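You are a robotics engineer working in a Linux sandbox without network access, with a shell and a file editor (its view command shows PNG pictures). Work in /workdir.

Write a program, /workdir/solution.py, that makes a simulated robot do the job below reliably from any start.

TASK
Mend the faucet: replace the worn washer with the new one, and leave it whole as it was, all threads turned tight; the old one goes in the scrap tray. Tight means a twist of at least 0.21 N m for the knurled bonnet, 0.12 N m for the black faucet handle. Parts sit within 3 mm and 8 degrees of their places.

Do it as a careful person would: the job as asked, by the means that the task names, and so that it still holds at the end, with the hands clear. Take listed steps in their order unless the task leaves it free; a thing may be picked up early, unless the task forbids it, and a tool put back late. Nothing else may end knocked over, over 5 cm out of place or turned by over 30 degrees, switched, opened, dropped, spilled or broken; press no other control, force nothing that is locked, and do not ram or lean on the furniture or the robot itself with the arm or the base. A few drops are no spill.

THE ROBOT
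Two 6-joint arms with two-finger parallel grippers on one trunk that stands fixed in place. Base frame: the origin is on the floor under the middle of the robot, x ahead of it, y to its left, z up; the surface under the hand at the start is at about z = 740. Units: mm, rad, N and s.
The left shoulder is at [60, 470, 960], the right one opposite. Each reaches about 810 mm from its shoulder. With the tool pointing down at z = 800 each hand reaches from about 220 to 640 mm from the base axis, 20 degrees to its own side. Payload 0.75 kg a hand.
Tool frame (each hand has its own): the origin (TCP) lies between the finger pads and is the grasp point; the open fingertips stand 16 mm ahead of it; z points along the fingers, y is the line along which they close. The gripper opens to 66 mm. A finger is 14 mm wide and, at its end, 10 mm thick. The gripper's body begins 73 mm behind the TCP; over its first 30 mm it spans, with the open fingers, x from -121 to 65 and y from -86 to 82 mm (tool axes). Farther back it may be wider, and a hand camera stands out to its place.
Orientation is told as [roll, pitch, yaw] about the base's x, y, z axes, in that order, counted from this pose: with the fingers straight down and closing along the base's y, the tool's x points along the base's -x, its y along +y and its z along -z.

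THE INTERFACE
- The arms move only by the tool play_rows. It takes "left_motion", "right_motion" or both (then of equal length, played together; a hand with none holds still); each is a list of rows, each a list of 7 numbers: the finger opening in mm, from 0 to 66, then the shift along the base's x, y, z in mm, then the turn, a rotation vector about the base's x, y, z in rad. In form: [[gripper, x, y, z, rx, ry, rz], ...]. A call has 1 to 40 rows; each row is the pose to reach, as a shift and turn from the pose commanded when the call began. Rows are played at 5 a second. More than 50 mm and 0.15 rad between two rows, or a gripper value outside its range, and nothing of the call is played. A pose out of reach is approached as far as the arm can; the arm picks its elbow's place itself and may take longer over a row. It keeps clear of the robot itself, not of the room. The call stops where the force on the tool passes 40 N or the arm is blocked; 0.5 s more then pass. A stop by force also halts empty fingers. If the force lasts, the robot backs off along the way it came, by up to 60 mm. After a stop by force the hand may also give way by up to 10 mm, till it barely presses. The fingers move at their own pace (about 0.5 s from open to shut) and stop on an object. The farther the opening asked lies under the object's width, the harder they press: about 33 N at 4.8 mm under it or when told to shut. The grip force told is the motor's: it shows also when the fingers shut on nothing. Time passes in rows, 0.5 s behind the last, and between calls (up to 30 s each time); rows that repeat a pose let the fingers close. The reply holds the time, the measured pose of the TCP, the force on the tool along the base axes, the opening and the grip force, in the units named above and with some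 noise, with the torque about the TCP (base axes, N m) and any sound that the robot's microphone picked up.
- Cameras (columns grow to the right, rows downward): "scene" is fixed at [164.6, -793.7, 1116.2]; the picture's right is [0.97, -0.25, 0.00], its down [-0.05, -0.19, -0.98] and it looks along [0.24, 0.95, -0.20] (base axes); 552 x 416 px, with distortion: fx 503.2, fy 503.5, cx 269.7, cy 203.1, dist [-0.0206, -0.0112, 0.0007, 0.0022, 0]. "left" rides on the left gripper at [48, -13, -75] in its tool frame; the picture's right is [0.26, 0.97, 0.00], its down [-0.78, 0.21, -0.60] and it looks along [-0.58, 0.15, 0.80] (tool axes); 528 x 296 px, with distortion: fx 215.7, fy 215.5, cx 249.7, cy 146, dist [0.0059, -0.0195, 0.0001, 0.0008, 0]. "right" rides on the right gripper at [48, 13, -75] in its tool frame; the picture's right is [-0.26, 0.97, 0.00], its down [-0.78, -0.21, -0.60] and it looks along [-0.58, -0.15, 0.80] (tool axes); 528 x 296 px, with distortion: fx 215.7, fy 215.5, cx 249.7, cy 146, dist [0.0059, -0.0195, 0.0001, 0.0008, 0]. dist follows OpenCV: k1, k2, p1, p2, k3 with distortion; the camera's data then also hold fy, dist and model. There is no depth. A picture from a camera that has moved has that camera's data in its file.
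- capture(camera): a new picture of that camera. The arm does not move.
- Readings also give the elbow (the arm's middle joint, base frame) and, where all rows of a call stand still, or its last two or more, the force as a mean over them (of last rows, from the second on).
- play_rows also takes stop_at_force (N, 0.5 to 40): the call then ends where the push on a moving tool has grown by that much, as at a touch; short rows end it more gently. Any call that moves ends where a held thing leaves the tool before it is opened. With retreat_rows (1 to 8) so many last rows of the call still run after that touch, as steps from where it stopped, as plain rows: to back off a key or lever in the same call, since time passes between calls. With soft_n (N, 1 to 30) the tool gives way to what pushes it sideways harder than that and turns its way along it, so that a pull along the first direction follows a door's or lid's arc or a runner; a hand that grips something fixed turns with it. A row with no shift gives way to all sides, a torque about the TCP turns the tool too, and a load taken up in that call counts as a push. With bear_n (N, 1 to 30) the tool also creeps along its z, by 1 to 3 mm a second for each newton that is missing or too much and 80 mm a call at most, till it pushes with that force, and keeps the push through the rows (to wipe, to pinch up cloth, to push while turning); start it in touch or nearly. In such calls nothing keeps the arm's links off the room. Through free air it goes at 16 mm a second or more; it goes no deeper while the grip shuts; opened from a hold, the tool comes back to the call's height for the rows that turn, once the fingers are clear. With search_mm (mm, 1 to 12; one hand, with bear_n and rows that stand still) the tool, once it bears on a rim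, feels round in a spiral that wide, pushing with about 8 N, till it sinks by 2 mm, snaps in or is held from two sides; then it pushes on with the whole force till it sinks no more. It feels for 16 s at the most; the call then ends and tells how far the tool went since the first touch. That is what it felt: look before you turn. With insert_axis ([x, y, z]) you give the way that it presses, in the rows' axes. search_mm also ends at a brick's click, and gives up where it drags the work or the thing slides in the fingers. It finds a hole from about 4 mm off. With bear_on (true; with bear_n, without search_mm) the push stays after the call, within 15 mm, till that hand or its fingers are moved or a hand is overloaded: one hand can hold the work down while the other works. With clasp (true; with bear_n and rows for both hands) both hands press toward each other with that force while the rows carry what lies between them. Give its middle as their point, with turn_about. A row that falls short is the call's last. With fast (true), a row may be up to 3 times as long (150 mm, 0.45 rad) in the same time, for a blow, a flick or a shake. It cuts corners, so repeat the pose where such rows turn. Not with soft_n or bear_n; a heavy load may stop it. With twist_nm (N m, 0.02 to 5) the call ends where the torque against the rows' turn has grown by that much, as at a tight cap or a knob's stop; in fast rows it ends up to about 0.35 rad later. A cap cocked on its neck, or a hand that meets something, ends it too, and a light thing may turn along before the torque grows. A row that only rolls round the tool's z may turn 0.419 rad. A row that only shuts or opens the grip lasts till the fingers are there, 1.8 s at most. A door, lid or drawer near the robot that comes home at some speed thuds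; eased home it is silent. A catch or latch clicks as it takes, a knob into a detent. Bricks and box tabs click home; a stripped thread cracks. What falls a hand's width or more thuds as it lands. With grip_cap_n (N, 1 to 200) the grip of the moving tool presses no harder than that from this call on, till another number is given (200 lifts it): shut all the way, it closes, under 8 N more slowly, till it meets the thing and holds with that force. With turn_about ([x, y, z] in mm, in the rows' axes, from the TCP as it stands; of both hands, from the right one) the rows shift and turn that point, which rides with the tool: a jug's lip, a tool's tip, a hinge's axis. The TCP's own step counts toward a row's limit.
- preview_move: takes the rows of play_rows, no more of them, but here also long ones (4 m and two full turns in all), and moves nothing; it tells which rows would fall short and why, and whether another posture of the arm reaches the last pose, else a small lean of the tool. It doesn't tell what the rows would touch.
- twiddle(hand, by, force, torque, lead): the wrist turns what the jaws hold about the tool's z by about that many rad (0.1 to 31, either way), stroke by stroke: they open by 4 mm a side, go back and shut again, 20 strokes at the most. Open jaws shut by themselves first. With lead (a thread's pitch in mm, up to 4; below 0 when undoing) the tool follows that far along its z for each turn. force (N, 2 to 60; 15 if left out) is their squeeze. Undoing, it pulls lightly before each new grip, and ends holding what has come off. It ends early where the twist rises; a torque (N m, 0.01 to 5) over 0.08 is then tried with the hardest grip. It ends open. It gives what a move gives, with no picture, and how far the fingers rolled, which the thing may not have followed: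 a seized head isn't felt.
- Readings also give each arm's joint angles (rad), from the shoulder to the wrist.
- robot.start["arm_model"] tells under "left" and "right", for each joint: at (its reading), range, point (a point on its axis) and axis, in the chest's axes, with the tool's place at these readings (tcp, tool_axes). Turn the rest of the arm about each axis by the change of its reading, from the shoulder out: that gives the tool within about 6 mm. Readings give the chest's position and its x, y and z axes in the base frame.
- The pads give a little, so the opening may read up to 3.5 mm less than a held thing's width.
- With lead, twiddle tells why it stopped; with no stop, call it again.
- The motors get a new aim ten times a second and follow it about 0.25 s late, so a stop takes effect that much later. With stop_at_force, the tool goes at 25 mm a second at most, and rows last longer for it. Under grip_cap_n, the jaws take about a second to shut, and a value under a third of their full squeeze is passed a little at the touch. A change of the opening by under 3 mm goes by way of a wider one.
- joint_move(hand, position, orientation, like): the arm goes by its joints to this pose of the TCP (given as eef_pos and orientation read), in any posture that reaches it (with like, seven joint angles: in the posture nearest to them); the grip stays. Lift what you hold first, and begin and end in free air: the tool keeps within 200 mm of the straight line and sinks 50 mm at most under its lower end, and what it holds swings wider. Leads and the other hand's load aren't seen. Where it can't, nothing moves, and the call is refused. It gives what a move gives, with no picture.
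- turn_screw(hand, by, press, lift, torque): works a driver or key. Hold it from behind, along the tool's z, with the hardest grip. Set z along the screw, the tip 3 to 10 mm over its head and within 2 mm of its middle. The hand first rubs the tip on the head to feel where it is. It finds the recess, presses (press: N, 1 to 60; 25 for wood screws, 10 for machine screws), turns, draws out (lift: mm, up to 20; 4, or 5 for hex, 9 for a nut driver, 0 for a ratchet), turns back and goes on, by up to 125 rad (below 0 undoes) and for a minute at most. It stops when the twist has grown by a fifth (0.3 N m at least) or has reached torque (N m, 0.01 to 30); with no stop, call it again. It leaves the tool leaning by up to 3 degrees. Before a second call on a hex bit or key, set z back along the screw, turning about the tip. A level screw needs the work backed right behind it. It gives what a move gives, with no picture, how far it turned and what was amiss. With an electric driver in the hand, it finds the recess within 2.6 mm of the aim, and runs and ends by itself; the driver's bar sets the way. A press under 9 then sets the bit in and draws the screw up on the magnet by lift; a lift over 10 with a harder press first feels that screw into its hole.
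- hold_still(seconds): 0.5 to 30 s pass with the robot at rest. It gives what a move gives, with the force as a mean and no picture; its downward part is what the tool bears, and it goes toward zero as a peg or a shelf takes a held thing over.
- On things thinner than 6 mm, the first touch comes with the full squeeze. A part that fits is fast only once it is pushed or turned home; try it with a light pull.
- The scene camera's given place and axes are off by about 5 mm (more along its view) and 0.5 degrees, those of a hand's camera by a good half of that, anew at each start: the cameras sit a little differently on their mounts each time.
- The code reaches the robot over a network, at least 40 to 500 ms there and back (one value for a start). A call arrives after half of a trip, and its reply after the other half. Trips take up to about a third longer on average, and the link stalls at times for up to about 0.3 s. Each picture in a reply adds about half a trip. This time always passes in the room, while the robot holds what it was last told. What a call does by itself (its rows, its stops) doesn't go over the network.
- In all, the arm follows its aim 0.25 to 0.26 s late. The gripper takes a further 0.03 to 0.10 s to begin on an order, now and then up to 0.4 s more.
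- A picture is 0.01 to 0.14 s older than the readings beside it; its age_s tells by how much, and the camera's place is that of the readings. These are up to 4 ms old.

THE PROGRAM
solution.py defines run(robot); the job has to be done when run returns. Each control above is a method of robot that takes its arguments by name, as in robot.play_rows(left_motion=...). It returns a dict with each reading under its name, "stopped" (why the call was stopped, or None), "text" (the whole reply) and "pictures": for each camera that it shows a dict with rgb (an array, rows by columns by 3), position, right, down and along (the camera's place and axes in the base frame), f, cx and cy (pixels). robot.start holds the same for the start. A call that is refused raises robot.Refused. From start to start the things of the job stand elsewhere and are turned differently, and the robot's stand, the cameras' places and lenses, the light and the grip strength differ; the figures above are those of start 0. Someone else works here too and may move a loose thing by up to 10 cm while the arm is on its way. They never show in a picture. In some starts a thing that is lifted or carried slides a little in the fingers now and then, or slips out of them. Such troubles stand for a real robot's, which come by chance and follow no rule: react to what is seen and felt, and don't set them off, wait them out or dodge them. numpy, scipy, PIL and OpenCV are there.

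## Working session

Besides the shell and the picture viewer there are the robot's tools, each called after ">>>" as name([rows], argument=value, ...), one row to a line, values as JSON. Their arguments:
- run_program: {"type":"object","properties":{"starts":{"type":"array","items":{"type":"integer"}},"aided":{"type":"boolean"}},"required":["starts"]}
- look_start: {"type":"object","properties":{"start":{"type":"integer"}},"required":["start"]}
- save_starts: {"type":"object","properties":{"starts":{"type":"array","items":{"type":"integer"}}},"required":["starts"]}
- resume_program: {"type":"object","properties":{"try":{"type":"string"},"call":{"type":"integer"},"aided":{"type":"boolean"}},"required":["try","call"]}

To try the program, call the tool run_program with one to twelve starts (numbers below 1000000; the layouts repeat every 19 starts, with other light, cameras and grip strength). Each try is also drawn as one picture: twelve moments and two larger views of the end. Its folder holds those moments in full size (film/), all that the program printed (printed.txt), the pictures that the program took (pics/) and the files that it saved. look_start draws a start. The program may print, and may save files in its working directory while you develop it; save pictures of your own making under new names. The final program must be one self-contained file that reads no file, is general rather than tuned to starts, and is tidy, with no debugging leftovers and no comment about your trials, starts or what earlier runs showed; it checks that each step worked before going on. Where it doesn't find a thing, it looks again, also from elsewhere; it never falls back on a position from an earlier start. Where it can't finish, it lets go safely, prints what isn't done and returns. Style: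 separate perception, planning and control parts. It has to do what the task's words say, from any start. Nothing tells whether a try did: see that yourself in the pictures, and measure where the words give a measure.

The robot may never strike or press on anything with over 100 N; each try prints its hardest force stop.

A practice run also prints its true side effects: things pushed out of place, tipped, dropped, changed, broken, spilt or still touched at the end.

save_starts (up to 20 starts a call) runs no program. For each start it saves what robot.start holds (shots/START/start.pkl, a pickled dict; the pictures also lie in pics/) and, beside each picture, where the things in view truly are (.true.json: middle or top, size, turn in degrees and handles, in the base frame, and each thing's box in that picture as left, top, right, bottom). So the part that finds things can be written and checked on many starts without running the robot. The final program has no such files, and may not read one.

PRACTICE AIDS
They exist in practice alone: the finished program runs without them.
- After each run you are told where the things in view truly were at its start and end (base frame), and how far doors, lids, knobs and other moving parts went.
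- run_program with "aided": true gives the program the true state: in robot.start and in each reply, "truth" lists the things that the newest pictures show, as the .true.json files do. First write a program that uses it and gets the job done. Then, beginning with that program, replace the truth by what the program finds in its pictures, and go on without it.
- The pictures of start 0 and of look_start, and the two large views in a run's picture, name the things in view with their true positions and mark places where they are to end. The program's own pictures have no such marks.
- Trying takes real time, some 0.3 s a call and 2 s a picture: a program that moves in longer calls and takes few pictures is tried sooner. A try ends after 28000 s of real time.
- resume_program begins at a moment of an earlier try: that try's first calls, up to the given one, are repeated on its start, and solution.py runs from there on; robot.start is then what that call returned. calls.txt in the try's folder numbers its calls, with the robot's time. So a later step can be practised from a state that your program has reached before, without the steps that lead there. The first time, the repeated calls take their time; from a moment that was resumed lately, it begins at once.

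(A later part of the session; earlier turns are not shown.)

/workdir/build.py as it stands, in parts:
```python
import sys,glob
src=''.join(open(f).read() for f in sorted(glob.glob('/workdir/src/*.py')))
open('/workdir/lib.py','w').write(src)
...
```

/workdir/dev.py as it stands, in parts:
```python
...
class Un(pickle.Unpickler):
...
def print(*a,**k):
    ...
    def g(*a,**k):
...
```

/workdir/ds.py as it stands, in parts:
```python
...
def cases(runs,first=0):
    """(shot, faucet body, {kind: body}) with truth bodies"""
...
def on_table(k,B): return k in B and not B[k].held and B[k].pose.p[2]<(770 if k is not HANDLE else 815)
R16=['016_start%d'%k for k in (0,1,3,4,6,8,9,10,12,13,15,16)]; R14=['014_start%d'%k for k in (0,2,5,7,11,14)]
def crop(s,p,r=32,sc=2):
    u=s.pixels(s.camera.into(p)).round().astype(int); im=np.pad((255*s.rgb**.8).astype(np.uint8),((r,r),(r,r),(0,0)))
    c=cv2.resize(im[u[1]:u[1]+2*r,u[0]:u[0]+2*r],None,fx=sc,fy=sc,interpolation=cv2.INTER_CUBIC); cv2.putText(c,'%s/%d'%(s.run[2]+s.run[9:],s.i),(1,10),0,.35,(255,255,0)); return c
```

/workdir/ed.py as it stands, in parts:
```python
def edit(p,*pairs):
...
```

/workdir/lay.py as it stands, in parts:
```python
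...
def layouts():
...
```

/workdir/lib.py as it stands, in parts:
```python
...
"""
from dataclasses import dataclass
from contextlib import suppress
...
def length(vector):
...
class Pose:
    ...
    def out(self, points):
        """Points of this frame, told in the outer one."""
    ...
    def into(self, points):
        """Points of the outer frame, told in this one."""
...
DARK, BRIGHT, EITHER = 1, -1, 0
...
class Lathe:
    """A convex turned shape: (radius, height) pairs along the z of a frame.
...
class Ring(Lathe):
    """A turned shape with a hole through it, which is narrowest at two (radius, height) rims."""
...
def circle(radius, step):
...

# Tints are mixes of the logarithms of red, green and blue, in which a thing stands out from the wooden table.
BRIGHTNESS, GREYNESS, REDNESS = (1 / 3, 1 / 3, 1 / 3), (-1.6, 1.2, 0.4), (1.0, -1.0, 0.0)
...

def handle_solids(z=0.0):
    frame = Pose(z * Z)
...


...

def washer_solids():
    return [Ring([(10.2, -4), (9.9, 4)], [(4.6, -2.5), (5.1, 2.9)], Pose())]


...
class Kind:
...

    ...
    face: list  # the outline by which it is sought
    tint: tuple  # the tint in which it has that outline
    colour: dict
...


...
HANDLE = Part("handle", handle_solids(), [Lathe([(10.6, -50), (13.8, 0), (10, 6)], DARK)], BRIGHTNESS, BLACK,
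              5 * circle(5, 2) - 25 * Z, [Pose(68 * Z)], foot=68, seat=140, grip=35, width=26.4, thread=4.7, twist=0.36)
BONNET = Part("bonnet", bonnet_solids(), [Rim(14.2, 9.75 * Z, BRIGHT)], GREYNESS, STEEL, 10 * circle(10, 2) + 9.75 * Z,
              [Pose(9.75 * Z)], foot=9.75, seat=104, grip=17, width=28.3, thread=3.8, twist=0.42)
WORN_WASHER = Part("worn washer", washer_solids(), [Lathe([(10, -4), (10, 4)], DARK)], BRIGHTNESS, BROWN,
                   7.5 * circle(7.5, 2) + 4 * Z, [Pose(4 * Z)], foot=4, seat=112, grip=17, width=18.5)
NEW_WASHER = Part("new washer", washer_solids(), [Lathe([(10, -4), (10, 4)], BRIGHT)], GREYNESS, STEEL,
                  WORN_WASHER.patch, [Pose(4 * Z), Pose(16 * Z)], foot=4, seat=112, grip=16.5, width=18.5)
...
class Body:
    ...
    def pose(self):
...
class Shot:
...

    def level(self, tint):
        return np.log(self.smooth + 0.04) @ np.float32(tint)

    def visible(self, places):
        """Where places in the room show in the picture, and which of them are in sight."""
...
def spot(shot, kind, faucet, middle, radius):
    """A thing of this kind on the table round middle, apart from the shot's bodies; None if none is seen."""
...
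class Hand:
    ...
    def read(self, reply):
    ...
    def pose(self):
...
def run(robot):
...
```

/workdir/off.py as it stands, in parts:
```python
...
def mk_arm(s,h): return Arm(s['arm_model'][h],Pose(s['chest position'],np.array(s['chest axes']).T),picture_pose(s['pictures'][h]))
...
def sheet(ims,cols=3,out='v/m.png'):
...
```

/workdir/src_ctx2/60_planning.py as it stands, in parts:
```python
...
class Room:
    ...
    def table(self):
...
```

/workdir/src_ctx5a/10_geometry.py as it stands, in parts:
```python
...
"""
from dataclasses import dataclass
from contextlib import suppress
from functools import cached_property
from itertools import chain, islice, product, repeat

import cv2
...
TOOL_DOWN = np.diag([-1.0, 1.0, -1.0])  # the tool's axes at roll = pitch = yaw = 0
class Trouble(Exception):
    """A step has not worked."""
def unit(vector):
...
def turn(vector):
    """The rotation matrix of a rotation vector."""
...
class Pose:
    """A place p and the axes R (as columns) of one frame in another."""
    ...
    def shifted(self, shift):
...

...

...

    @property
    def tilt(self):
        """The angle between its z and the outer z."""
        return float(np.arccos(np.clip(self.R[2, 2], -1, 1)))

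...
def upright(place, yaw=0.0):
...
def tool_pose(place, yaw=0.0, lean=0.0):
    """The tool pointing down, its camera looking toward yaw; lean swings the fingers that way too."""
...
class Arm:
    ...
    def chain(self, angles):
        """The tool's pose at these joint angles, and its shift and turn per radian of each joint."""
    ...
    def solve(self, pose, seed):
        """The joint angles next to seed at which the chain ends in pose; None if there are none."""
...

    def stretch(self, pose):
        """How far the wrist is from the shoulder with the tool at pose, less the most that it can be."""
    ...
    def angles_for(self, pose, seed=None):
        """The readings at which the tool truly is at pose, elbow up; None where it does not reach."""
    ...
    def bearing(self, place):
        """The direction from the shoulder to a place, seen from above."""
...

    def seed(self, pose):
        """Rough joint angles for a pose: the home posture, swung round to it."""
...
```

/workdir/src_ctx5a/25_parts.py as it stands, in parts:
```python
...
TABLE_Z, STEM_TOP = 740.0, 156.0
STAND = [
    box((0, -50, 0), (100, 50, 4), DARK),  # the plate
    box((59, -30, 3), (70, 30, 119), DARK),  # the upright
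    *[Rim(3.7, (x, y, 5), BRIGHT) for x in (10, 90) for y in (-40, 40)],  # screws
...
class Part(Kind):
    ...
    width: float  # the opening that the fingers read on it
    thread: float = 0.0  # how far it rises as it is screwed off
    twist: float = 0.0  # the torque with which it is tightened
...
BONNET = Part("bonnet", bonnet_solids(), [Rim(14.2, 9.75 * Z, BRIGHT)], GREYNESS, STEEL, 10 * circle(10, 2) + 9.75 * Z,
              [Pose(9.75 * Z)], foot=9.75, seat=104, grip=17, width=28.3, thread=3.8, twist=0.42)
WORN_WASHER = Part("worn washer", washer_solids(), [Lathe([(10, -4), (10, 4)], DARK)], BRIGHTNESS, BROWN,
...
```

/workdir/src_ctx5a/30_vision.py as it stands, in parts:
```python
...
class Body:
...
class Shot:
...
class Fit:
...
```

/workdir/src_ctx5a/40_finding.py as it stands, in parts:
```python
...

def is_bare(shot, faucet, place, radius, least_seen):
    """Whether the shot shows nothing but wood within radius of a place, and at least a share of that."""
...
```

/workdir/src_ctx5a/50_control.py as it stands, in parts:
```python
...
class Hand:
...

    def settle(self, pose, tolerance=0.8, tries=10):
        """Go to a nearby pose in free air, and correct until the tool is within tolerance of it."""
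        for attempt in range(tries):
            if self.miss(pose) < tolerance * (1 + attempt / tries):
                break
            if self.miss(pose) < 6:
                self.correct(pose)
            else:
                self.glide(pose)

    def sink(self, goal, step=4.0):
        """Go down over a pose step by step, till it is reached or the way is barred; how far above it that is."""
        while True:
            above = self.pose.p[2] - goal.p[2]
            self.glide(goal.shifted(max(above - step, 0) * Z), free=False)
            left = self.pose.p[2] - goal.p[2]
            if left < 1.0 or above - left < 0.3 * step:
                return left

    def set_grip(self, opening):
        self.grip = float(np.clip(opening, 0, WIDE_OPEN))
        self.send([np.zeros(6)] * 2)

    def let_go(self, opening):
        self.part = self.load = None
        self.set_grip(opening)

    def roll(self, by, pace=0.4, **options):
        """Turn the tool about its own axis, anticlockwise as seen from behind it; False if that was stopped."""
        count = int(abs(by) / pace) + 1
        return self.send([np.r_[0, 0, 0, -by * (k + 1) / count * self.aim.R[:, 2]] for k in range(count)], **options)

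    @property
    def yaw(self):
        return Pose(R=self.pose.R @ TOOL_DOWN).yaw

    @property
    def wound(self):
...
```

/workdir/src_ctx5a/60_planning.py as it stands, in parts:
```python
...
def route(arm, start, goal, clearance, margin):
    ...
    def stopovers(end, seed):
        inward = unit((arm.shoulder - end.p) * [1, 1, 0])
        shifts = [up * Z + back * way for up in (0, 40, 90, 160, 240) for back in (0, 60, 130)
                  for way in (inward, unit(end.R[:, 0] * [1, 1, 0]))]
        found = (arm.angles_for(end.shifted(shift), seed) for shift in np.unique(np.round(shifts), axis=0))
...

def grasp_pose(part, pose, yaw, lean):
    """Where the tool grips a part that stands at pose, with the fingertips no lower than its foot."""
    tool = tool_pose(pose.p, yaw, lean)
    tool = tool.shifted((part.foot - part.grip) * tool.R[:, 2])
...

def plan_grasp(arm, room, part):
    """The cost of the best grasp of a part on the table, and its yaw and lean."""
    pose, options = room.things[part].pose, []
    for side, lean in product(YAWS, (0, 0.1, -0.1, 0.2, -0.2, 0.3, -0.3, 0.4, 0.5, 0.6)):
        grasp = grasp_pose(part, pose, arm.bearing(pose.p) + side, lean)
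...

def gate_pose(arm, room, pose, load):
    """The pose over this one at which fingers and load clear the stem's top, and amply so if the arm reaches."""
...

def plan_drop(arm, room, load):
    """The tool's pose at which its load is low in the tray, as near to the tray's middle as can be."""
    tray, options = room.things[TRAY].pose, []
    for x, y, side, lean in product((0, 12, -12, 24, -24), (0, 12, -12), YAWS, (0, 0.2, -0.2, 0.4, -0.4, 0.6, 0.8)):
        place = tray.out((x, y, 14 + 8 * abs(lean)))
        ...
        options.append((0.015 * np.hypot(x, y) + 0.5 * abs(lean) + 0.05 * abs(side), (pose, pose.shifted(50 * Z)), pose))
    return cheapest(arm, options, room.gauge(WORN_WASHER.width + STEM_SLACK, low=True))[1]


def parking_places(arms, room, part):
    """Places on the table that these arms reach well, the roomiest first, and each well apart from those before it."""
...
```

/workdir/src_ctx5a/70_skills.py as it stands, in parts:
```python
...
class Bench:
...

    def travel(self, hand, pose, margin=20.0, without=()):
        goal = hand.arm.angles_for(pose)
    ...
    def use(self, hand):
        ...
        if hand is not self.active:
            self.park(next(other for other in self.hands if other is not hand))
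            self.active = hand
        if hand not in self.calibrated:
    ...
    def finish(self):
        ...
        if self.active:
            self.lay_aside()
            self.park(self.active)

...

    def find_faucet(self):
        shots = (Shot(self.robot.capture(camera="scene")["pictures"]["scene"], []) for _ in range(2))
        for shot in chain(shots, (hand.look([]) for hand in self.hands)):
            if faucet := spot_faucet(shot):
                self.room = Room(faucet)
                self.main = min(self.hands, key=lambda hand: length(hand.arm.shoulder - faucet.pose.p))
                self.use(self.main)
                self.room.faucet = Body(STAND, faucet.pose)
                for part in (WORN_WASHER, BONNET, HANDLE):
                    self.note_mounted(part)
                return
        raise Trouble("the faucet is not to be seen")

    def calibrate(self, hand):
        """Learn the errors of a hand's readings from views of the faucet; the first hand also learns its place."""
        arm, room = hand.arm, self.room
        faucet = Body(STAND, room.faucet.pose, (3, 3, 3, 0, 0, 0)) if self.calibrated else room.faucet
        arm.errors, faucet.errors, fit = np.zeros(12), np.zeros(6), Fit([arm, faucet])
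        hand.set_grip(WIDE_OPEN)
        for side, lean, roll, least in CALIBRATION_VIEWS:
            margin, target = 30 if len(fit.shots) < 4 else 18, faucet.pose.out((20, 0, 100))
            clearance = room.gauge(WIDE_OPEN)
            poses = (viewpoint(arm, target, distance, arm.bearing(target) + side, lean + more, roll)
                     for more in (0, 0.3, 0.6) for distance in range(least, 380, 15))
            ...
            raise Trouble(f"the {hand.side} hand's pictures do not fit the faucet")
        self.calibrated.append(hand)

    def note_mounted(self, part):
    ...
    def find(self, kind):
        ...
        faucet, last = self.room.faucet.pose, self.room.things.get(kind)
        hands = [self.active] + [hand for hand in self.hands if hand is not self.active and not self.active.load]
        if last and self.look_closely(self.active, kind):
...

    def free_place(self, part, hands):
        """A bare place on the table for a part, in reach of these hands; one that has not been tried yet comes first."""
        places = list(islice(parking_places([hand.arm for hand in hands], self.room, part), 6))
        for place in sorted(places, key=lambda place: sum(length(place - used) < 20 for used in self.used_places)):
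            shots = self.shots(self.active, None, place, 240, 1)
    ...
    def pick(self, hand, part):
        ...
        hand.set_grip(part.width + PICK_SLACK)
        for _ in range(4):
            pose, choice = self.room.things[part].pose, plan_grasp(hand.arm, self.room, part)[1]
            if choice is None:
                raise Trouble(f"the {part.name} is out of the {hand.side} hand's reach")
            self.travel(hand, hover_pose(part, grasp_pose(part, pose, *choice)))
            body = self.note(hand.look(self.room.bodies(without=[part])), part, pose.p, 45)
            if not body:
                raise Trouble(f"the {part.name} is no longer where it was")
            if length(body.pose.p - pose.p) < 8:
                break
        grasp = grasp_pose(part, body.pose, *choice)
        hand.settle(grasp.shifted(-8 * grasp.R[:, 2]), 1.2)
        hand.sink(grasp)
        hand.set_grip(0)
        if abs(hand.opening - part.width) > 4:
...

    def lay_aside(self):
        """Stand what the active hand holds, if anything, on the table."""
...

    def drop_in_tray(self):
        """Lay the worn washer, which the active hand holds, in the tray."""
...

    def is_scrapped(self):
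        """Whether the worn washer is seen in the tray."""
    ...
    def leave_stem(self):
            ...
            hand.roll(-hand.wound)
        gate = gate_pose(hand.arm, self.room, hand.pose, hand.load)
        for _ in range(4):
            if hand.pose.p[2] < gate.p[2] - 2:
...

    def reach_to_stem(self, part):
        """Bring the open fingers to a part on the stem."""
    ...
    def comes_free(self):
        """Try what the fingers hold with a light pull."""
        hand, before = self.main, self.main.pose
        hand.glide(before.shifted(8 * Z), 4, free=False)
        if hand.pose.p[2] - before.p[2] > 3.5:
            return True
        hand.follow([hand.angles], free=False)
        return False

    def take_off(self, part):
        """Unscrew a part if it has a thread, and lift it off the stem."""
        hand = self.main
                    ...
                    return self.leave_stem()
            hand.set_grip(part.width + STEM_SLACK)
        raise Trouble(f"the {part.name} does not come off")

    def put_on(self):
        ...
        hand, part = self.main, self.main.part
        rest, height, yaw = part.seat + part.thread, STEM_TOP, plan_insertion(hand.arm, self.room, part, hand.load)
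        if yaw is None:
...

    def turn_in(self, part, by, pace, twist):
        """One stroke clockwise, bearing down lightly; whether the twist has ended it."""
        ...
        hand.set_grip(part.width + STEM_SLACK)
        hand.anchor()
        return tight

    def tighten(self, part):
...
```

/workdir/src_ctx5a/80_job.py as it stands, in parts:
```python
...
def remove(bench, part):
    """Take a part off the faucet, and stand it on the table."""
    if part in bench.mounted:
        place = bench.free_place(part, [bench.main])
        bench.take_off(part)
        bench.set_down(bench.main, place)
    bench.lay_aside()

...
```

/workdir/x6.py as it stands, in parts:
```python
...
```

```bash
cd /workdir && cp -r src src_ctx5b && cat > e1.py <<'E'
from ed import edit
import re,glob
edit('src/25_parts.py',
(("# Tints are mixes","def handle_solids"),'''
# Tints are measures of a colour in which a thing stands out from the wooden table.
def brightness(rgb):
    return np.log(rgb + 0.04).mean(-1)


def redness(rgb):
    return np.log(rgb + 0.04) @ np.float32([1, -1, 0])


def greyness(rgb):
    return np.log(rgb + 0.04) @ np.float32([-1.6, 1.2, 0.4])


def dullness(rgb):
    return -np.log(np.maximum(rgb[..., 0] - rgb[..., 2], 0) + 0.08)


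# Colours, as the ranges by which tints exceed those of the wood.
STEEL = {dullness: (0.25, 4), greyness: (0.0, 0.95), redness: (-0.38, 0.0)}
WHITE = {greyness: (0.2, 0.95), redness: (-0.38, -0.04)}
BLACK, BROWN, RED = {brightness: (-4, -0.55)}, {brightness: (-2, -0.1), greyness: (-0.6, 0.35)}, {redness: (0.4, 4)}


'''),
("def washer_solids():\n    return [Ring([(10.2, -4), (9.9, 4)],","def washer_solids(top):\n    return [Ring([(10.2, -4), (top, 4)],"),
('"worn washer", washer_solids()','"worn washer", washer_solids(9.9)'),
('"new washer", washer_solids(), [Lathe([(10, -4), (10, 4)], BRIGHT)], GREYNESS, STEEL','"new washer", washer_solids(10.17), [Lathe([(10, -4), (10, 4)], BRIGHT)], GREYNESS, WHITE'),
("BRIGHT)], GREYNESS, STEEL, 10","BRIGHT)], dullness, STEEL, 10"),
("    tint: tuple ","    tint: object "),
)
edit('src/30_vision.py',("np.log(self.smooth + 0.04) @ np.float32(tint)","tint(self.smooth)"))
for f in glob.glob('src/*.py'):
    s=open(f).read(); s=re.sub(r'\b(BRIGHTNESS|GREYNESS|REDNESS)\b',lambda m:m[1].lower(),s); s=re.sub(r'shot\.level\(([a-z_.]+)\)',r'\1(shot.smooth)',s); open(f,'w').write(s)
edit('src/30_vision.py',("    def level(self, tint):\n        return tint(self.smooth)\n\n",""))
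edit('src/25_parts.py',("from dataclasses","from dataclasses")) if 0 else None
E
python e1.py; grep -n "level(" src/*.py | head; python build.py dev.py x6.py
cat > t38.py <<'E'
from ds import *
import sys
# detector statistics: true detections and false ones
kinds={'b':BONNET,'n':NEW_WASHER,'h':HANDLE,'w':WORN_WASHER}; ks=[kinds[c] for c in sys.argv[1]]
LAST={}
import lib
res={k:dict(hit=0,miss=[],false=[],neg=0,err=[]) for k in ks}
for s,F,B in cases((R14+R16)[int(sys.argv[2])::2],20):
  for k in ks:
    if s.squeeze>20 and s.i%3: continue
    r=res[k]; there=on_table(k,B)
    s.bodies=[F,s.fingers]+[v for kk,v in B.items() if kk is not k or not there]
    cam=s.camera; d=cam.R@np.array([0,-.2,1]); mid=cam.p+d*min(300,(cam.p[2]-F.pose.p[2])/max(.3,-d[2])); D=length(cam.p-mid)
    T=B[k].pose.p if there else None
    vis=there and s.visible(B[k].pose.out(k.patch))[1].mean()>.9 and length(cam.p-T)<400
    if vis:
        b=spot(s,k,F.pose,T+(7,-9,0),60)
        if b is None or length((b.pose.p-T)[:2])>25: r['miss'].append((s.run[2]+s.run[9:],s.i,int(length(cam.p-T))))
        else:
            r['hit']+=1
            if length(cam.p-T)<215: r['err'].append(b.pose.p[2]-T[2])
    elif s.i%4==0 and D>200:
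        r['neg']+=1; b=spot(s,k,F.pose,mid,200)
        if b is not None and (T is None or length((b.pose.p-T)[:2])>25): r['false'].append((s.run[2]+s.run[9:],s.i,F.pose.into(b.pose.p).round().astype(int).tolist()))
for k,r in res.items(): print(k.name,'hit',r['hit'],'miss',r['miss'],'| neg',r['neg'],'false',r['false'],'dz',np.percentile(r['err'],[0,5,50,95,100]))
E
(OMP_NUM_THREADS=1 python t38.py bn 0 > v/o0.txt 2>&1 &  OMP_NUM_THREADS=1 python t38.py bn 1 > v/o1.txt 2>&1; wait); cat v/o0.txt v/o1.txt
```

```text
src/40_finding.py:49:def wood_level(shot, level, faucet):
src/40_finding.py:58:    return seen.mean() > 0.3 and all(low < np.median(sample(level, pixels[None, seen])) - wood_level(shot, level, faucet) < high
src/40_finding.py:65:    wood = wood_level(shot, level, faucet)
src/40_finding.py:96:        odd |= (sample(level, pixels[None])[0] - wood_level(shot, level, faucet)) / limit > 1
bonnet hit 30 miss [('615', 314, 363)] | neg 53 false [('60', 164, [105, -39, 10]), ('60', 168, [-69, 184, 10])] dz [-4.14 -3.56 -0.88 -0.04  0.  ]
new washer hit 89 miss [] | neg 35 false [('60', 164, [-26, -24, 4])] dz [-1.06 -0.62  0.09  1.27  1.41]
bonnet hit 70 miss [('610', 172, 390)] | neg 80 false [('68', 472, [-150, -37, 10]), ('610', 176, [0, -95, 10]), ('613', 164, [-90, -132, 10])] dz [-3.32 -2.54 -1.44 -0.35  0.11]
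new washer hit 95 miss [('42', 21, 358), ('47', 21, 309), ('613', 36, 232)] | neg 79 false [('64', 172, [-185, -89, 4]), ('68', 284, [-139, -57, 4]), ('68', 484, [-158, 106, 4]), ('610', 172, [-125, -151, 4]), ('610', 176, [-4, -95, 16]), ('610', 180, [-164, -194, 16]), ('616', 216, [-150, -121, 4])] dz [-1.42 -0.64 -0.07  0.94  1.81]
```

```bash
cd /workdir && cat > t39.py <<'E'
from ds import *
C=[('0',164,[105,-39,10]),('0',168,[-69,184,10]),('0',164,[-26,-24,4]),('8',472,[-150,-37,10]),('10',176,[0,-95,10]),('13',164,[-90,-132,10]),('4',172,[-185,-89,4]),('8',284,[-139,-57,4]),('8',484,[-158,106,4]),('10',172,[-125,-151,4]),('10',180,[-164,-194,16]),('16',216,[-150,-121,4])]
ims=[]
for st in sorted({c[0] for c in C}):
    for s,F,B in cases(['016_start'+st]):
        for a,i,p in C:
            if a==st and i==s.i: ims.append(crop(s,F.pose.out(p),40,2)); print(a,i,s.main,end='; ')
sheet(ims,6)
E
OMP_NUM_THREADS=1 python t39.py
```

```text
0 164 False; 0 164 False; Traceback (most recent call last):
  File "/workdir/t39.py", line 7, in <module>
    if a==st and i==s.i: ims.append(crop(s,F.pose.out(p),40,2)); print(a,i,s.main,end='; ')
                                    ~~~~^^^^^^^^^^^^^^^^^^^^^^
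  File "/workdir/ds.py", line 23, in crop
    c=cv2.resize(im[u[1]:u[1]+2*r,u[0]:u[0]+2*r],None,fx=sc,fy=sc,interpolation=cv2.INTER_CUBIC); cv2.putText(c,'%s/%d'%(s.run[2]+s.run[9:],s.i),(1,10),0,.35,(255,255,0)); return c
cv2.error: OpenCV(4.12.0) /io/opencv/modules/imgproc/src/resize.cpp:4208: error: (-215:Assertion failed) !ssize.empty() in function 'resize'
```

View /workdir/v/m.png

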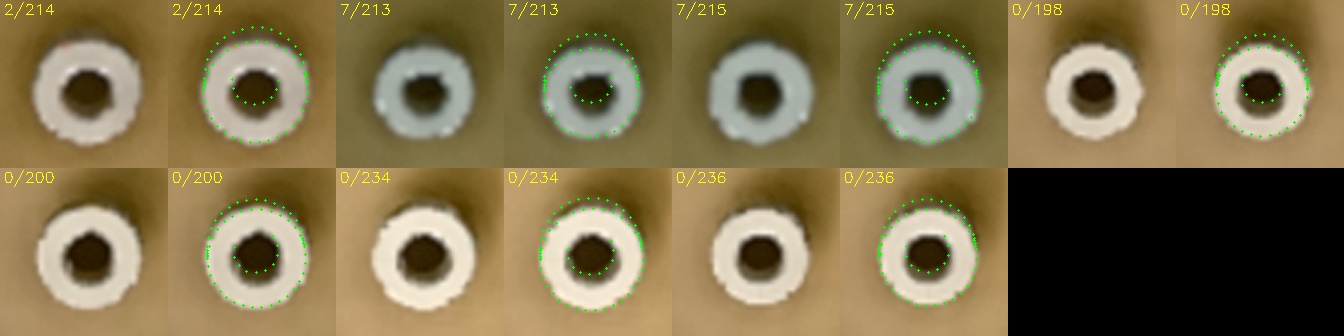

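```bash
cd /workdir && sed -i 's/u=s.pixels(s.camera.into(p)).round().astype(int);/u=np.clip(s.pixels(s.camera.into(p)),0,s.size).round().astype(int);/' ds.py && OMP_NUM_THREADS=1 python t39.py
```

```text
0 164 False; 0 164 False; 0 168 False; 10 172 False; 10 176 False; 10 180 False; 13 164 False; 16 216 False; 4 172 False; 8 284 False; 8 472 False; 8 484 False; 
```

View /workdir/v/m.png

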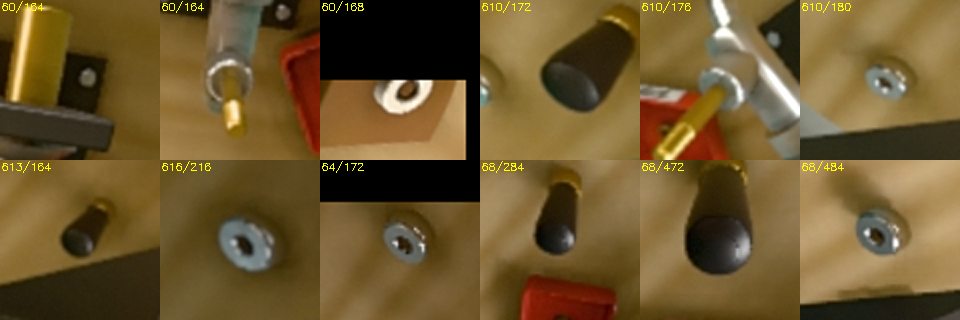

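```bash
cd /workdir && cat > e2.py <<'E'
from ed import edit
edit('src/10_geometry.py',
("from dataclasses import dataclass\nfrom contextlib import suppress\n","from contextlib import suppress\nfrom copy import deepcopy\nfrom dataclasses import dataclass\n"),
("    def stretch(self, pose):",'''    def swivel(self, angle):
        """The motion of everything that the arm carries when its first joint turns by this angle."""
        R = turn(angle * self.axes[0])
        return Pose(self.points[0] - R @ self.points[0], R)

    def stretch(self, pose):'''),
('''    def seed(self, pose):''','''    def inward(self, place):
        """The level direction from a place toward the shoulder."""
        return unit((self.shoulder - place) * [1, 1, 0])

    def seed(self, pose):'''),
)
edit('src/30_vision.py',
('''    @property
    def surface(self):
        return self.pose.out(np''','''    def move(self, motion):
        self.guess, self.errors = motion @ self.pose, np.zeros(6)

    @property
    def surface(self):
        return self.pose.out(np'''))
edit('src/40_finding.py',
("def is_bare(",'''def is_over_tray(shot, faucet, place):
    """Whether the shot shows only the tray's red round a place."""
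    pixels, seen = shot.visible(place + 20 * circle(20, 2))
    level = redness(shot.smooth)
    return seen.mean() > 0.3 and np.mean(sample(level, pixels[None, seen]) > wood_level(shot, level, faucet) + 0.25) > 0.9


def is_bare('''))
edit('src/50_control.py',
(("    def settle(self","    def set_grip"),'''    def settle(self, pose, tolerance=0.8, tries=10):
        """Go to a nearby pose in free air, and correct until the tool is within tolerance of it."""
        bands = deepcopy(self.bands)
        for attempt in range(tries):
            miss = self.miss(pose)
            if miss < tolerance * (1 + attempt / tries):
                break
            if miss > 5 and attempt > 3:
                self.bands = bands  # a hindered move teaches nothing true
                self.relax()
                raise Trouble(f"something is in the {self.side} hand's way")
            if miss < 6:
                self.correct(pose)
            else:
                self.glide(pose)

    def relax(self):
        self.follow([self.angles], free=False)

    def sink(self, goal, push=7.0):
        """Go down over a pose step by step, till it is reached or the tool lags by push; how far above it that is."""
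        left = aim = self.pose.p[2] - goal.p[2]
        while left > 1.0 and left - aim < push - 1:
            aim = max(min(aim, left) - np.clip(left, 2, 4), left - push)
            self.glide(goal.shifted(aim * Z), free=False)
            left = self.pose.p[2] - goal.p[2]
        if left - aim > 2:
            self.relax()
        return left

    def jiggle(self, pose, size=3.0):
        """Sweep to and fro across a pose, first along the arm and then sideways."""
        along = self.arm.inward(pose.p)
        shifts = [size * np.sin(phase) * way for way in (along, np.cross(Z, along)) for phase in np.linspace(0, 2 * np.pi, 15)]
        self.follow([self.angles_for(pose.shifted(shift)) for shift in shifts], free=False)

'''))
edit('src/60_planning.py',
("        inward = unit((arm.shoulder - end.p) * [1, 1, 0])\n",""),
("for way in (inward, unit","for way in (arm.inward(end.p), unit"),
(("def plan_grasp(","    for side, lean in product(YAWS, (0, 0.1"),'''def plan_grasp(arm, room, part, pose):
    """The cost of the best grasp of a part that stands at pose, and its yaw and lean."""
    options = []
'''),
(("def gate_pose(","def plan_drop"),'''def within_reach(arm, pose, pivot):
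    """A pose, leant about a pivot by as little as keeps the arm from standing straight."""
    lean = turn(np.clip((arm.stretch(pose) + 9) / 190, 0, 0.1) * np.cross(Z, arm.inward(pose.p)))
    return Pose(pivot + lean @ (pose.p - pivot), lean @ pose.R)


def gate_pose(arm, room, pose, load):
    """The pose over this one at which fingers and load clear the stem's top, and amply so if the arm reaches."""
    lowest = pose.out(load.surface)[:, 2].min() if load else pose.p[2] - FINGERTIP
    gates = [pose.shifted((room.on_stem(STEM_TOP + gap)[2] - lowest) * Z) for gap in ((18, 14, 10, 8) if load else (5,))]
    return within_reach(arm, next((gate for gate in gates if arm.stretch(gate) < -10), gates[-1]), room.on_stem(STEM_TOP))


def beside(arm, gate):
    """The pose from which a gate is entered, and to which it is left: a little higher, and nearer to the shoulder."""
    return gate.shifted(55 * arm.inward(gate.p) + 14 * Z)


def plan_insertion(arm, room, part, load):
    """The yaw with which the tool best slips its load over the stem."""
    options = []
    for side in YAWS:
        yaw = arm.bearing(room.faucet.pose.p) + side
        pose = holding_pose(load, room.on_stem(STEM_TOP + part.foot), yaw)
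        gate = gate_pose(arm, room, pose, load)
        options.append((0.05 * abs(side) + 0.01 * max(0, arm.stretch(pose) + 28), (gate, beside(arm, gate)), yaw))
    return cheapest(arm, options, room.gauge(part.width + STEM_SLACK))[1]


'''),
(("    for x, y, side, lean in product((0, 12","    return cheapest(arm, options, room.gauge(WORN"),'''    for x, y, height, side, lean in product((0, 14, -14, 28, -28), (0, 16, -16), (14, 26), YAWS, (0, 0.2, -0.2, 0.4, -0.4, 0.6, 0.8)):
        place = tray.out((x, y, height + 8 * abs(lean)))
        pose = tool_pose(place, arm.bearing(place) + side, lean)
        pose = pose.shifted(-pose.R @ load.pose.p)
        cost = 0.015 * np.hypot(x, y) + 0.03 * height + 0.5 * abs(lean) + 0.05 * abs(side)
        options.append((cost, (pose, pose.shifted(50 * Z)), pose))
'''),
(("def parking_places",None),'''def parking_places(arm, taker, room, part):
    """Places on the table where an arm can stand a part and the taker get it again; the roomiest first, and well apart."""
    faucet = room.faucet.pose
    places = faucet.out([(x, y, 0) for x in range(-175, 1, 10) for y in range(-250, 251, 10)])
    gaps = np.full(len(places), 90.0)
    for kind, body in [(None, room.faucet), *room.things.items()]:
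        gap = np.linalg.norm(places[:, None, :2] - body.surface[::3, :2], axis=2).min(1)
        gaps = np.minimum(gaps, gap + (15 if kind in (TRAY, BONNET) else 0))
    reach, takers_reach = (np.linalg.norm((places - each.shoulder)[:, :2], axis=1) for each in (arm, taker))
    for_handing_over = (np.abs(places[:, 1]) < 90) | (reach > 550)
    costs = 0.1 * np.linalg.norm(places - faucet.p, axis=1) + 0.5 * np.maximum(takers_reach - 550, 0) - gaps
    costs += 40 * for_handing_over if arm is taker else np.maximum(reach - 550, 0)
    fit = (gaps > 50) & (reach < 590) & (takers_reach < 660) & (places[:, 0] > TRUNK_FRONT + 100)
    load, tried, offered = Body(part.solids, Pose((part.grip - part.foot) * Z, TOOL_DOWN), held=True), [], []
    for place in places[fit][np.argsort(costs[fit])]:
        if all(length(place - other) > 18 for other in tried) and all(length(place - other) > 40 for other in offered):
            tried.append(place)
            if plan_setting(arm, room, part, load, place) is not None:
                if plan_grasp(taker, room, part, upright(place + part.foot * Z))[0] < AWKWARD:
                    offered.append(place)
                    yield place
'''),
("\n\ndef grasp_pose","AWKWARD = 0.6  # the cost of a grasp beyond which a part is better brought to another place first\n\n\ndef grasp_pose"),
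)
edit('src/70_skills.py',
("            self.park(next(other for other in self.hands if other is not hand))\n","            self.park(self.other(hand))\n"),
("    def travel(self",'''    def other(self, hand):
        return self.hands[hand is self.hands[0]]

    def travel(self'''),
('''            self.lay_aside()
            self.park''','''            self.lay_aside(self.active)
            self.park'''),
(("    def find_faucet","    def calibrate"),'''    def find_faucet(self):
        """Find the faucet, and make the hand that reaches over it the main one."""
        scenes = (Shot(self.robot.capture(camera="scene")["pictures"]["scene"], []) for _ in range(2))
        faucet = next(filter(None, map(spot_faucet, chain(scenes, (hand.look([]) for hand in self.hands)))), None)
        if faucet is None:
            raise Trouble("the faucet is not to be seen")
        self.room, self.calibrated, self.mounted = Room(faucet), [], []
        self.main = min(self.hands, key=lambda hand: length(hand.arm.shoulder - faucet.pose.p))
        self.use(self.main)

        def stretch(hand):
            return hand.arm.stretch(tool_pose(self.room.on_stem(STEM_TOP + HANDLE.grip), 0))

        if stretch(self.main) > -3:
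            self.use(self.other(self.main))
            self.main = min(self.hands, key=stretch)
        self.room.faucet = Body(STAND, self.room.faucet.pose)
        for part in (WORN_WASHER, BONNET, HANDLE):
            self.note_mounted(part)

'''),
(("    def calibrate","        hand.set_grip(WIDE_OPEN)\n        for"),'''    def calibrate(self, hand):
        """Learn the errors of a hand's readings, and the faucet's pose, from views of the faucet."""
        arm, room = hand.arm, self.room
        faucet = Body(room.faucet.solids, room.faucet.pose, (12, 12, 2, 0, 0, 0.02) if self.calibrated else (20, 20, 5, 0, 0, 0.1))
        arm.errors, fit = np.zeros(12), Fit([arm, faucet])
'''),
("            clearance = room.gauge(WIDE_OPEN)\n","            if not self.calibrated:\n                room.faucet = faucet\n            clearance = room.gauge(WIDE_OPEN)\n") if 0 else ("XXXX","XXXX") if 0 else ("        hand.set_grip(WIDE_OPEN)\n        for","        if not self.calibrated:\n            room.faucet = faucet\n        hand.set_grip(WIDE_OPEN)\n        for"),
('''        self.calibrated.append(hand)
''','''        if self.calibrated:
            self.reconcile(arm, faucet.pose.p)
        self.calibrated.append(hand)

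    def reconcile(self, arm, seen):
        """Find the offsets of both first joints, which neither hand sees alone: both must have the faucet at one place."""
        first, known = self.calibrated[0].arm, self.room.faucet.pose.p
        rates = np.c_[np.cross(first.axes[0], known - first.points[0]), np.cross(seen - arm.points[0], arm.axes[0])]
        offsets = np.linalg.solve(rates[:2], (seen - known)[:2])
        first.errors[0] += offsets[0]
        arm.errors[0] += offsets[1]
        for body in self.room.bodies():
            body.move(first.swivel(offsets[0]))
'''),
("[hand for hand in self.hands if hand is not self.active and not self.active.load]","[self.other(self.active)] * (not self.active.load)"),
(("    def free_place","        for place in sorted(places"),'''    def free_place(self, part, taker):
        """A bare place where the active hand can stand a part for the taker; one that is yet untried comes first."""
        places = list(islice(parking_places(self.active.arm, taker.arm, self.room, part), 6))
'''),
("            pose, choice = self.room.things[part].pose, plan_grasp(hand.arm, self.room, part)[1]\n","            pose = self.room.things[part].pose\n            choice = plan_grasp(hand.arm, self.room, part, pose)[1]\n"),
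("        hand.sink(grasp)\n","        hand.sink(grasp.shifted((self.room.faucet.pose.p[2] + part.foot - body.pose.p[2]) * Z))  # to whatever it stands on\n"),
(("    def lay_aside","    def drop_in_tray"),'''    def lay_aside(self, taker):
        """Stand what the active hand holds, if anything, on the table."""
        if self.active.load:
            self.set_down(self.active, self.free_place(self.active.part, taker))

    def fetch(self, part):
        """Get a part from the table into the main hand; the other hand brings it nearer if need be."""
        main, helper = self.main, self.other(self.main)
        self.find(part)
        costs = [plan_grasp(hand.arm, self.room, part, self.room.things[part].pose)[0] for hand in (main, helper)]
        if costs[0] > max(AWKWARD, costs[1]) and list(islice(parking_places(helper.arm, main.arm, self.room, part), 1)):
            self.use(helper)
            place = self.free_place(part, main)
            self.pick(helper, part)
            self.set_down(helper, place)
            self.use(main)
            self.find(part)
        self.pick(main, part)

'''),
(("        for _ in range(4):\n            tray, pose","    def is_scrapped"),'''        for _ in range(4):
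            pose = plan_drop(hand.arm, self.room, hand.load)
            if pose is None:
                raise Trouble("the tray is out of reach")
            self.travel(hand, pose.shifted(50 * Z))
            if is_over_tray(self.check_load(hand), self.room.faucet.pose, pose.out(hand.load.pose.p) - 8 * Z):
                hand.glide(pose.shifted(12 * Z))
                hand.sink(pose)
                hand.let_go(WORN_WASHER.width + STEM_SLACK)
                return hand.glide(pose.shifted(50 * Z))
            self.find(TRAY)
        raise Trouble("the tray does not stay where it is seen")

'''),
(("        gate = gate_pose(hand.arm, self.room, hand.pose, hand.load)\n        for _","    def reach_to_stem"),'''        start = hand.pose
        for _ in range(5):
            gate = gate_pose(hand.arm, self.room, start, hand.load)
            if hand.pose.p[2] > gate.p[2] - 2:
                break
            hand.glide(gate.shifted(Z), 6, free=gate.p[2] - hand.pose.p[2] < 8)
            if hand.load:
                self.check_load(hand)
        hand.glide(beside(hand.arm, hand.pose))

    def grip_on_stem(self, part, foot, wound):
        """Wind the open hand's last joint, centre it on the stem, and shut it; whether the part is in it."""
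        hand, place = self.main, self.room.on_stem(foot + part.grip)
        if abs(wound - hand.wound) > 0.2:
            hand.settle(tool_pose(place, hand.yaw), 3)
            hand.roll(wound - hand.wound)
        hand.settle(tool_pose(place, hand.yaw))
        hand.set_grip(0)
        return abs(hand.opening - part.width) < 3

'''),
(("        hand, before = self.main, self.main.pose\n","    def take_off"),'''        hand, before = self.main, self.main.pose
        for pull, least in ((8, 1.0), (14, 6.0)):
            hand.glide(before.shifted(pull * Z), 4, free=False)
            if hand.pose.p[2] - before.p[2] < least:
                hand.relax()
                return False
        return True

'''),
(("        rest, height, yaw = part.seat","    def turn_in"),'''        rest, yaw = part.seat + part.thread, plan_insertion(hand.arm, self.room, part, hand.load)
        if yaw is None:
            raise Trouble(f"the {part.name} does not reach the stem as it is held")

        def at(foot, offset=(0, 0, 0)):
            pose = holding_pose(hand.load, self.room.on_stem(foot + part.foot) + offset, yaw)
            return within_reach(hand.arm, pose, self.room.on_stem(foot))

        def sink_to(foot, offset):
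            return foot + hand.sink(at(foot, offset), 5)

        self.travel(hand, beside(hand.arm, gate_pose(hand.arm, self.room, at(rest), hand.load)))
        self.check_load(hand)
        self.enter(at(rest))
        start = STEM_TOP - part.hollow + 4
        for offset in chain([(0, 0, 0)] * 2, 1.5 * circle(1.5, 1.2), 3 * circle(3, 1.7)):
            hand.glide(at(start, offset), 6, free=False)
            self.check_load(hand)
            hand.settle(at(start, offset), 0.6)
            height = sink_to(rest - 3, offset)
            for _ in range(3):
                if rest + 4 < height < STEM_TOP - 3:
                    hand.jiggle(at(height - 5, offset))
                    height = sink_to(rest - 3, offset)
            if height < rest + 4:
                hand.let_go(part.width + STEM_SLACK)
                return self.note_mounted(part)
        raise Trouble(f"the {part.name} does not go onto the stem")

'''),
("        hand.set_grip(part.width + STEM_SLACK)\n        hand.anchor()\n","        hand.anchor()\n        hand.set_grip(part.width + STEM_SLACK)\n"),
)
edit('src/25_parts.py',
("    thread: float = 0.0 ","    hollow: float = 0.0  # how far the stem goes into it before meeting its narrow hole\n    thread: float = 0.0 "),
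("width=28.3, thread","width=28.3, hollow=14, thread"))
edit('src/80_job.py',
("bench.free_place(part, [bench.main])","bench.free_place(part, bench.main)"),
("    if part in bench.mounted:\n        place =","    if part in bench.mounted:\n        bench.use(bench.main)\n        place ="),
("bench.lay_aside()","bench.lay_aside(bench.main)"))
E
python e2.py && python build.py dev.py x6.py
cat > t14.py <<'E'
from lay import *
import sys
L=layouts(); rng=np.random.default_rng(int(sys.argv[1])); amp=float(sys.argv[2])
I=lambda p:None if p is None else tuple(int(x) for x in p[:2])
for st in (list(map(int,sys.argv[3:])) or range(19)):
    s0=pickle.load(open(f'shots/{st}/start.pkl','rb')); tr=L[st]
    arms={h:mk_arm(s0,h) for h in('left','right')}
    F=np.r_[tr['knurled bonnet']['centre'][:2],740]; main=min(arms,key=lambda h:length(arms[h].shoulder-F)); A=arms[main]; H=arms['left' if main=='right' else 'right']; t0=time.time()
    M=A.swivel(amp*rng.normal()*.015).shifted(amp*rng.normal()*3*A.inward(F))
    room=Room(Body(STAND,M@upright(F))); F=room.faucet.pose.p
    room.things[TRAY]=Body(TRAY.solids,M@upright(np.r_[tr['scrap tray']['centre'][:2],740],np.radians(tr['scrap tray']['yaw'])))
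    room.things[NEW_WASHER]=Body(NEW_WASHER.solids,M@upright(tr['new washer']['centre']))
    out=[]
    for part in (HANDLE,BONNET):
        ps=list(islice(parking_places(A,A,room,part),6)); p=ps[0]; out.append('%s x%d'%(I(p),len(ps)))
        room.things[part]=Body(part.solids,upright(p+part.foot*Z))
    load=Body(WORN_WASHER.solids,Pose((0,0,13),TOOL_DOWN),held=True); D=plan_drop(A,room,load)
    W=room.things[NEW_WASHER].pose; g=[plan_grasp(a,room,NEW_WASHER,W) for a in (A,H)]
    gs=' '.join('%.2f'%c+('(%.1f,%.1f)'%(ch[0]-a.bearing(W.p),ch[1]) if ch else '') for (c,ch),a in zip(g,(A,H)))
    rel=''
    if g[0][0]>max(AWKWARD,g[1][0]): ps=list(islice(parking_places(H,A,room,NEW_WASHER),6)); rel='RELAY %s x%d'%(I(ps[0]) if ps else 'NONE',len(ps))
    ins=[plan_insertion(A,room,p,Body(p.solids,Pose((0,0,p.grip-p.foot),turn(t*Y)@TOOL_DOWN),held=True)) for p,t in ((HANDLE,0),(HANDLE,.1),(HANDLE,-.1),(NEW_WASHER,.5),(NEW_WASHER,-.3))]
    room.things.pop(NEW_WASHER)
    print(st,I(F),*out,'drop',None if D is None else '%s%.1f'%(room.things[TRAY].pose.into(D.out((0,0,13))).round().astype(int).tolist(),np.pi-D.tilt),'|',gs,rel,'|',*['%.2f'%plan_grasp(A,room,p,room.things[p].pose)[0] for p in(HANDLE,BONNET)],'ins',*['-' if y is None else '%.1f'%(y-A.bearing(F)) for y in ins],'%.0fs'%(time.time()-t0))
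E
OMP_NUM_THREADS=1 python t14.py 0 0 0 1 2 3 4 5 6 7 8 9 > v/o0.txt 2>&1 & OMP_NUM_THREADS=1 python t14.py 0 0 10 11 12 13 14 15 16 17 18 > v/o1.txt 2>&1; wait; cat v/o0.txt v/o1.txt
```

```text
0 (400, -10) (275, -180) x6 (395, -260) x5 drop [0, 0, 14]0.0 | inf 0.00(0.0,0.0) RELAY (275, 90) x2 | 0.24 0.04 ins 0.0 0.0 -2.4 0.0 2.0 9s
1 (400, 40) (275, 280) x6 (395, 290) x4 drop [0, 0, 19]0.6 | 0.00(0.0,0.0) inf  | 0.16 0.04 ins 0.0 0.0 1.2 0.0 1.6 7s
2 (400, -60) (305, -140) x6 (305, -250) x6 drop [0, 0, 14]0.0 | 0.69(-0.4,0.6) 0.02(-0.4,0.0) RELAY (305, 20) x6 | 0.23 0.08 ins 0.0 0.0 0.0 0.0 1.2 8s
3 (500, -160) (395, -230) x6 (385, -100) x6 drop [0, 0, 14]0.0 | 0.52(-0.4,0.5) 0.34(-0.4,0.3)  | 0.07 0.08 ins 0.0 0.0 0.0 0.0 1.6 4s
4 (450, -110) (405, -240) x6 (295, -190) x6 drop [0, 0, 17]0.4 | 0.32(-0.4,0.3) 0.02(-0.4,0.0)  | 0.04 0.11 ins 0.0 0.0 0.0 0.0 1.2 6s
5 (400, -110) (315, -200) x6 (285, -300) x6 drop [0, 0, 14]0.0 | inf inf  | 0.12 0.18 ins 0.0 0.0 0.0 0.0 0.0 6s
6 (500, -110) (455, -240) x6 (345, -240) x6 drop [0, 0, 16]0.2 | 0.50(0.0,0.5) 0.00(0.0,0.0)  | 0.04 0.09 ins 0.0 0.0 2.4 0.0 -2.0 4s
7 (400, -60) (315, -150) x6 (315, -260) x6 drop [0, 0, 14]0.0 | 0.42(2.4,-0.3) 0.06(1.2,0.0)  | 0.10 0.08 ins 0.0 0.0 0.0 0.0 1.2 5s
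8 (500, -110) (335, -130) x6 (495, -350) x6 drop [0, 0, 14]0.0 | 0.19(1.6,-0.1) 0.46(0.4,0.4)  | 0.02 0.06 ins 0.0 0.0 2.4 0.0 -2.0 3s
9 (450, -60) (365, -150) x6 (385, -260) x6 drop [0, 0, 16]0.2 | inf 0.40(-2.4,-0.1) RELAY (335, 0) x6 | 0.10 0.02 ins 0.0 0.0 2.4 0.0 -2.0 5s
10 (450, -60) (365, -150) x6 (335, -250) x6 drop [0, 0, 14]0.0 | 0.30(0.0,0.3) 0.00(0.0,0.0)  | 0.10 0.10 ins 0.0 0.0 -2.4 0.0 -2.0 4s
11 (450, -110) (335, -170) x6 (305, -270) x6 drop [0, 0, 14]0.0 | 0.02(0.4,0.0) 0.02(-0.4,0.0)  | 0.07 0.10 ins 0.0 0.0 0.0 0.0 1.2 3s
12 (400, -10) (335, -130) x6 (395, -220) x5 drop None | inf 0.84(0.4,0.6) RELAY (275, 110) x3 | 0.06 0.10 ins 0.0 0.0 2.4 0.0 2.0 17s
13 (450, -60) (365, -150) x6 (445, -220) x6 drop [0, 0, 14]0.0 | inf 0.02(-0.4,0.0) RELAY (275, 90) x5 | 0.10 0.08 ins 0.0 0.0 2.4 0.0 -2.0 7s
14 (400, -160) (315, -250) x6 (275, -120) x6 drop [0, 0, 17]0.4 | 0.08(1.2,0.0) 0.20(-2.0,-0.1)  | 0.06 0.31 ins 0.0 0.0 0.0 0.0 0.0 7s
15 (500, -110) (375, -160) x6 (365, -270) x6 drop [0, 0, 14]0.0 | 0.18(1.6,-0.1) 0.42(0.4,0.4)  | 0.04 0.07 ins 0.0 0.0 2.4 0.0 -2.0 3s
16 (400, -10) (395, -150) x6 (275, -160) x6 drop None | inf 0.00(0.0,0.0) RELAY (295, 90) x2 | 0.04 0.35 ins 0.0 0.0 -2.4 0.0 2.0 23s
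17 (400, -60) (275, -130) x6 (305, -230) x6 drop [0, 0, 17]0.4 | 0.20(1.2,-0.1) 0.37(-1.6,0.0)  | 0.33 0.10 ins 0.0 0.0 0.0 0.0 1.2 6s
18 (500, -110) (365, -100) x6 (345, -250) x6 drop [0, 0, 16]0.2 | 0.20(0.0,0.2) 0.00(0.0,0.0)  | 0.02 0.02 ins 0.0 0.0 2.4 0.0 -2.0 3s
```

```bash
cd /workdir && ls runs/016_start16/film runs/016_start3/film | head -30 | tr '\n' ' '; python -c "
from PIL import Image
im=Image.open('runs/016_start16/film.png'); print(im.size)"
```

```text
runs/016_start16/film: 00_0s.png 01_50s.png 02_115s.png 03_155s.png 04_224s.png 05_315s.png 06_452s.png 07_681s.png 08_938s.png 09_1098s.png 10_1289s.png 11_1480s.png  runs/016_start3/film: 00_0s.png 01_24s.png 02_99s.png 03_140s.png 04_183s.png 05_231s.png 06_320s.png 07_399s.png 08_495s.png 09_613s.png 10_855s.png 11_1008s.png (1280, 1000)
```

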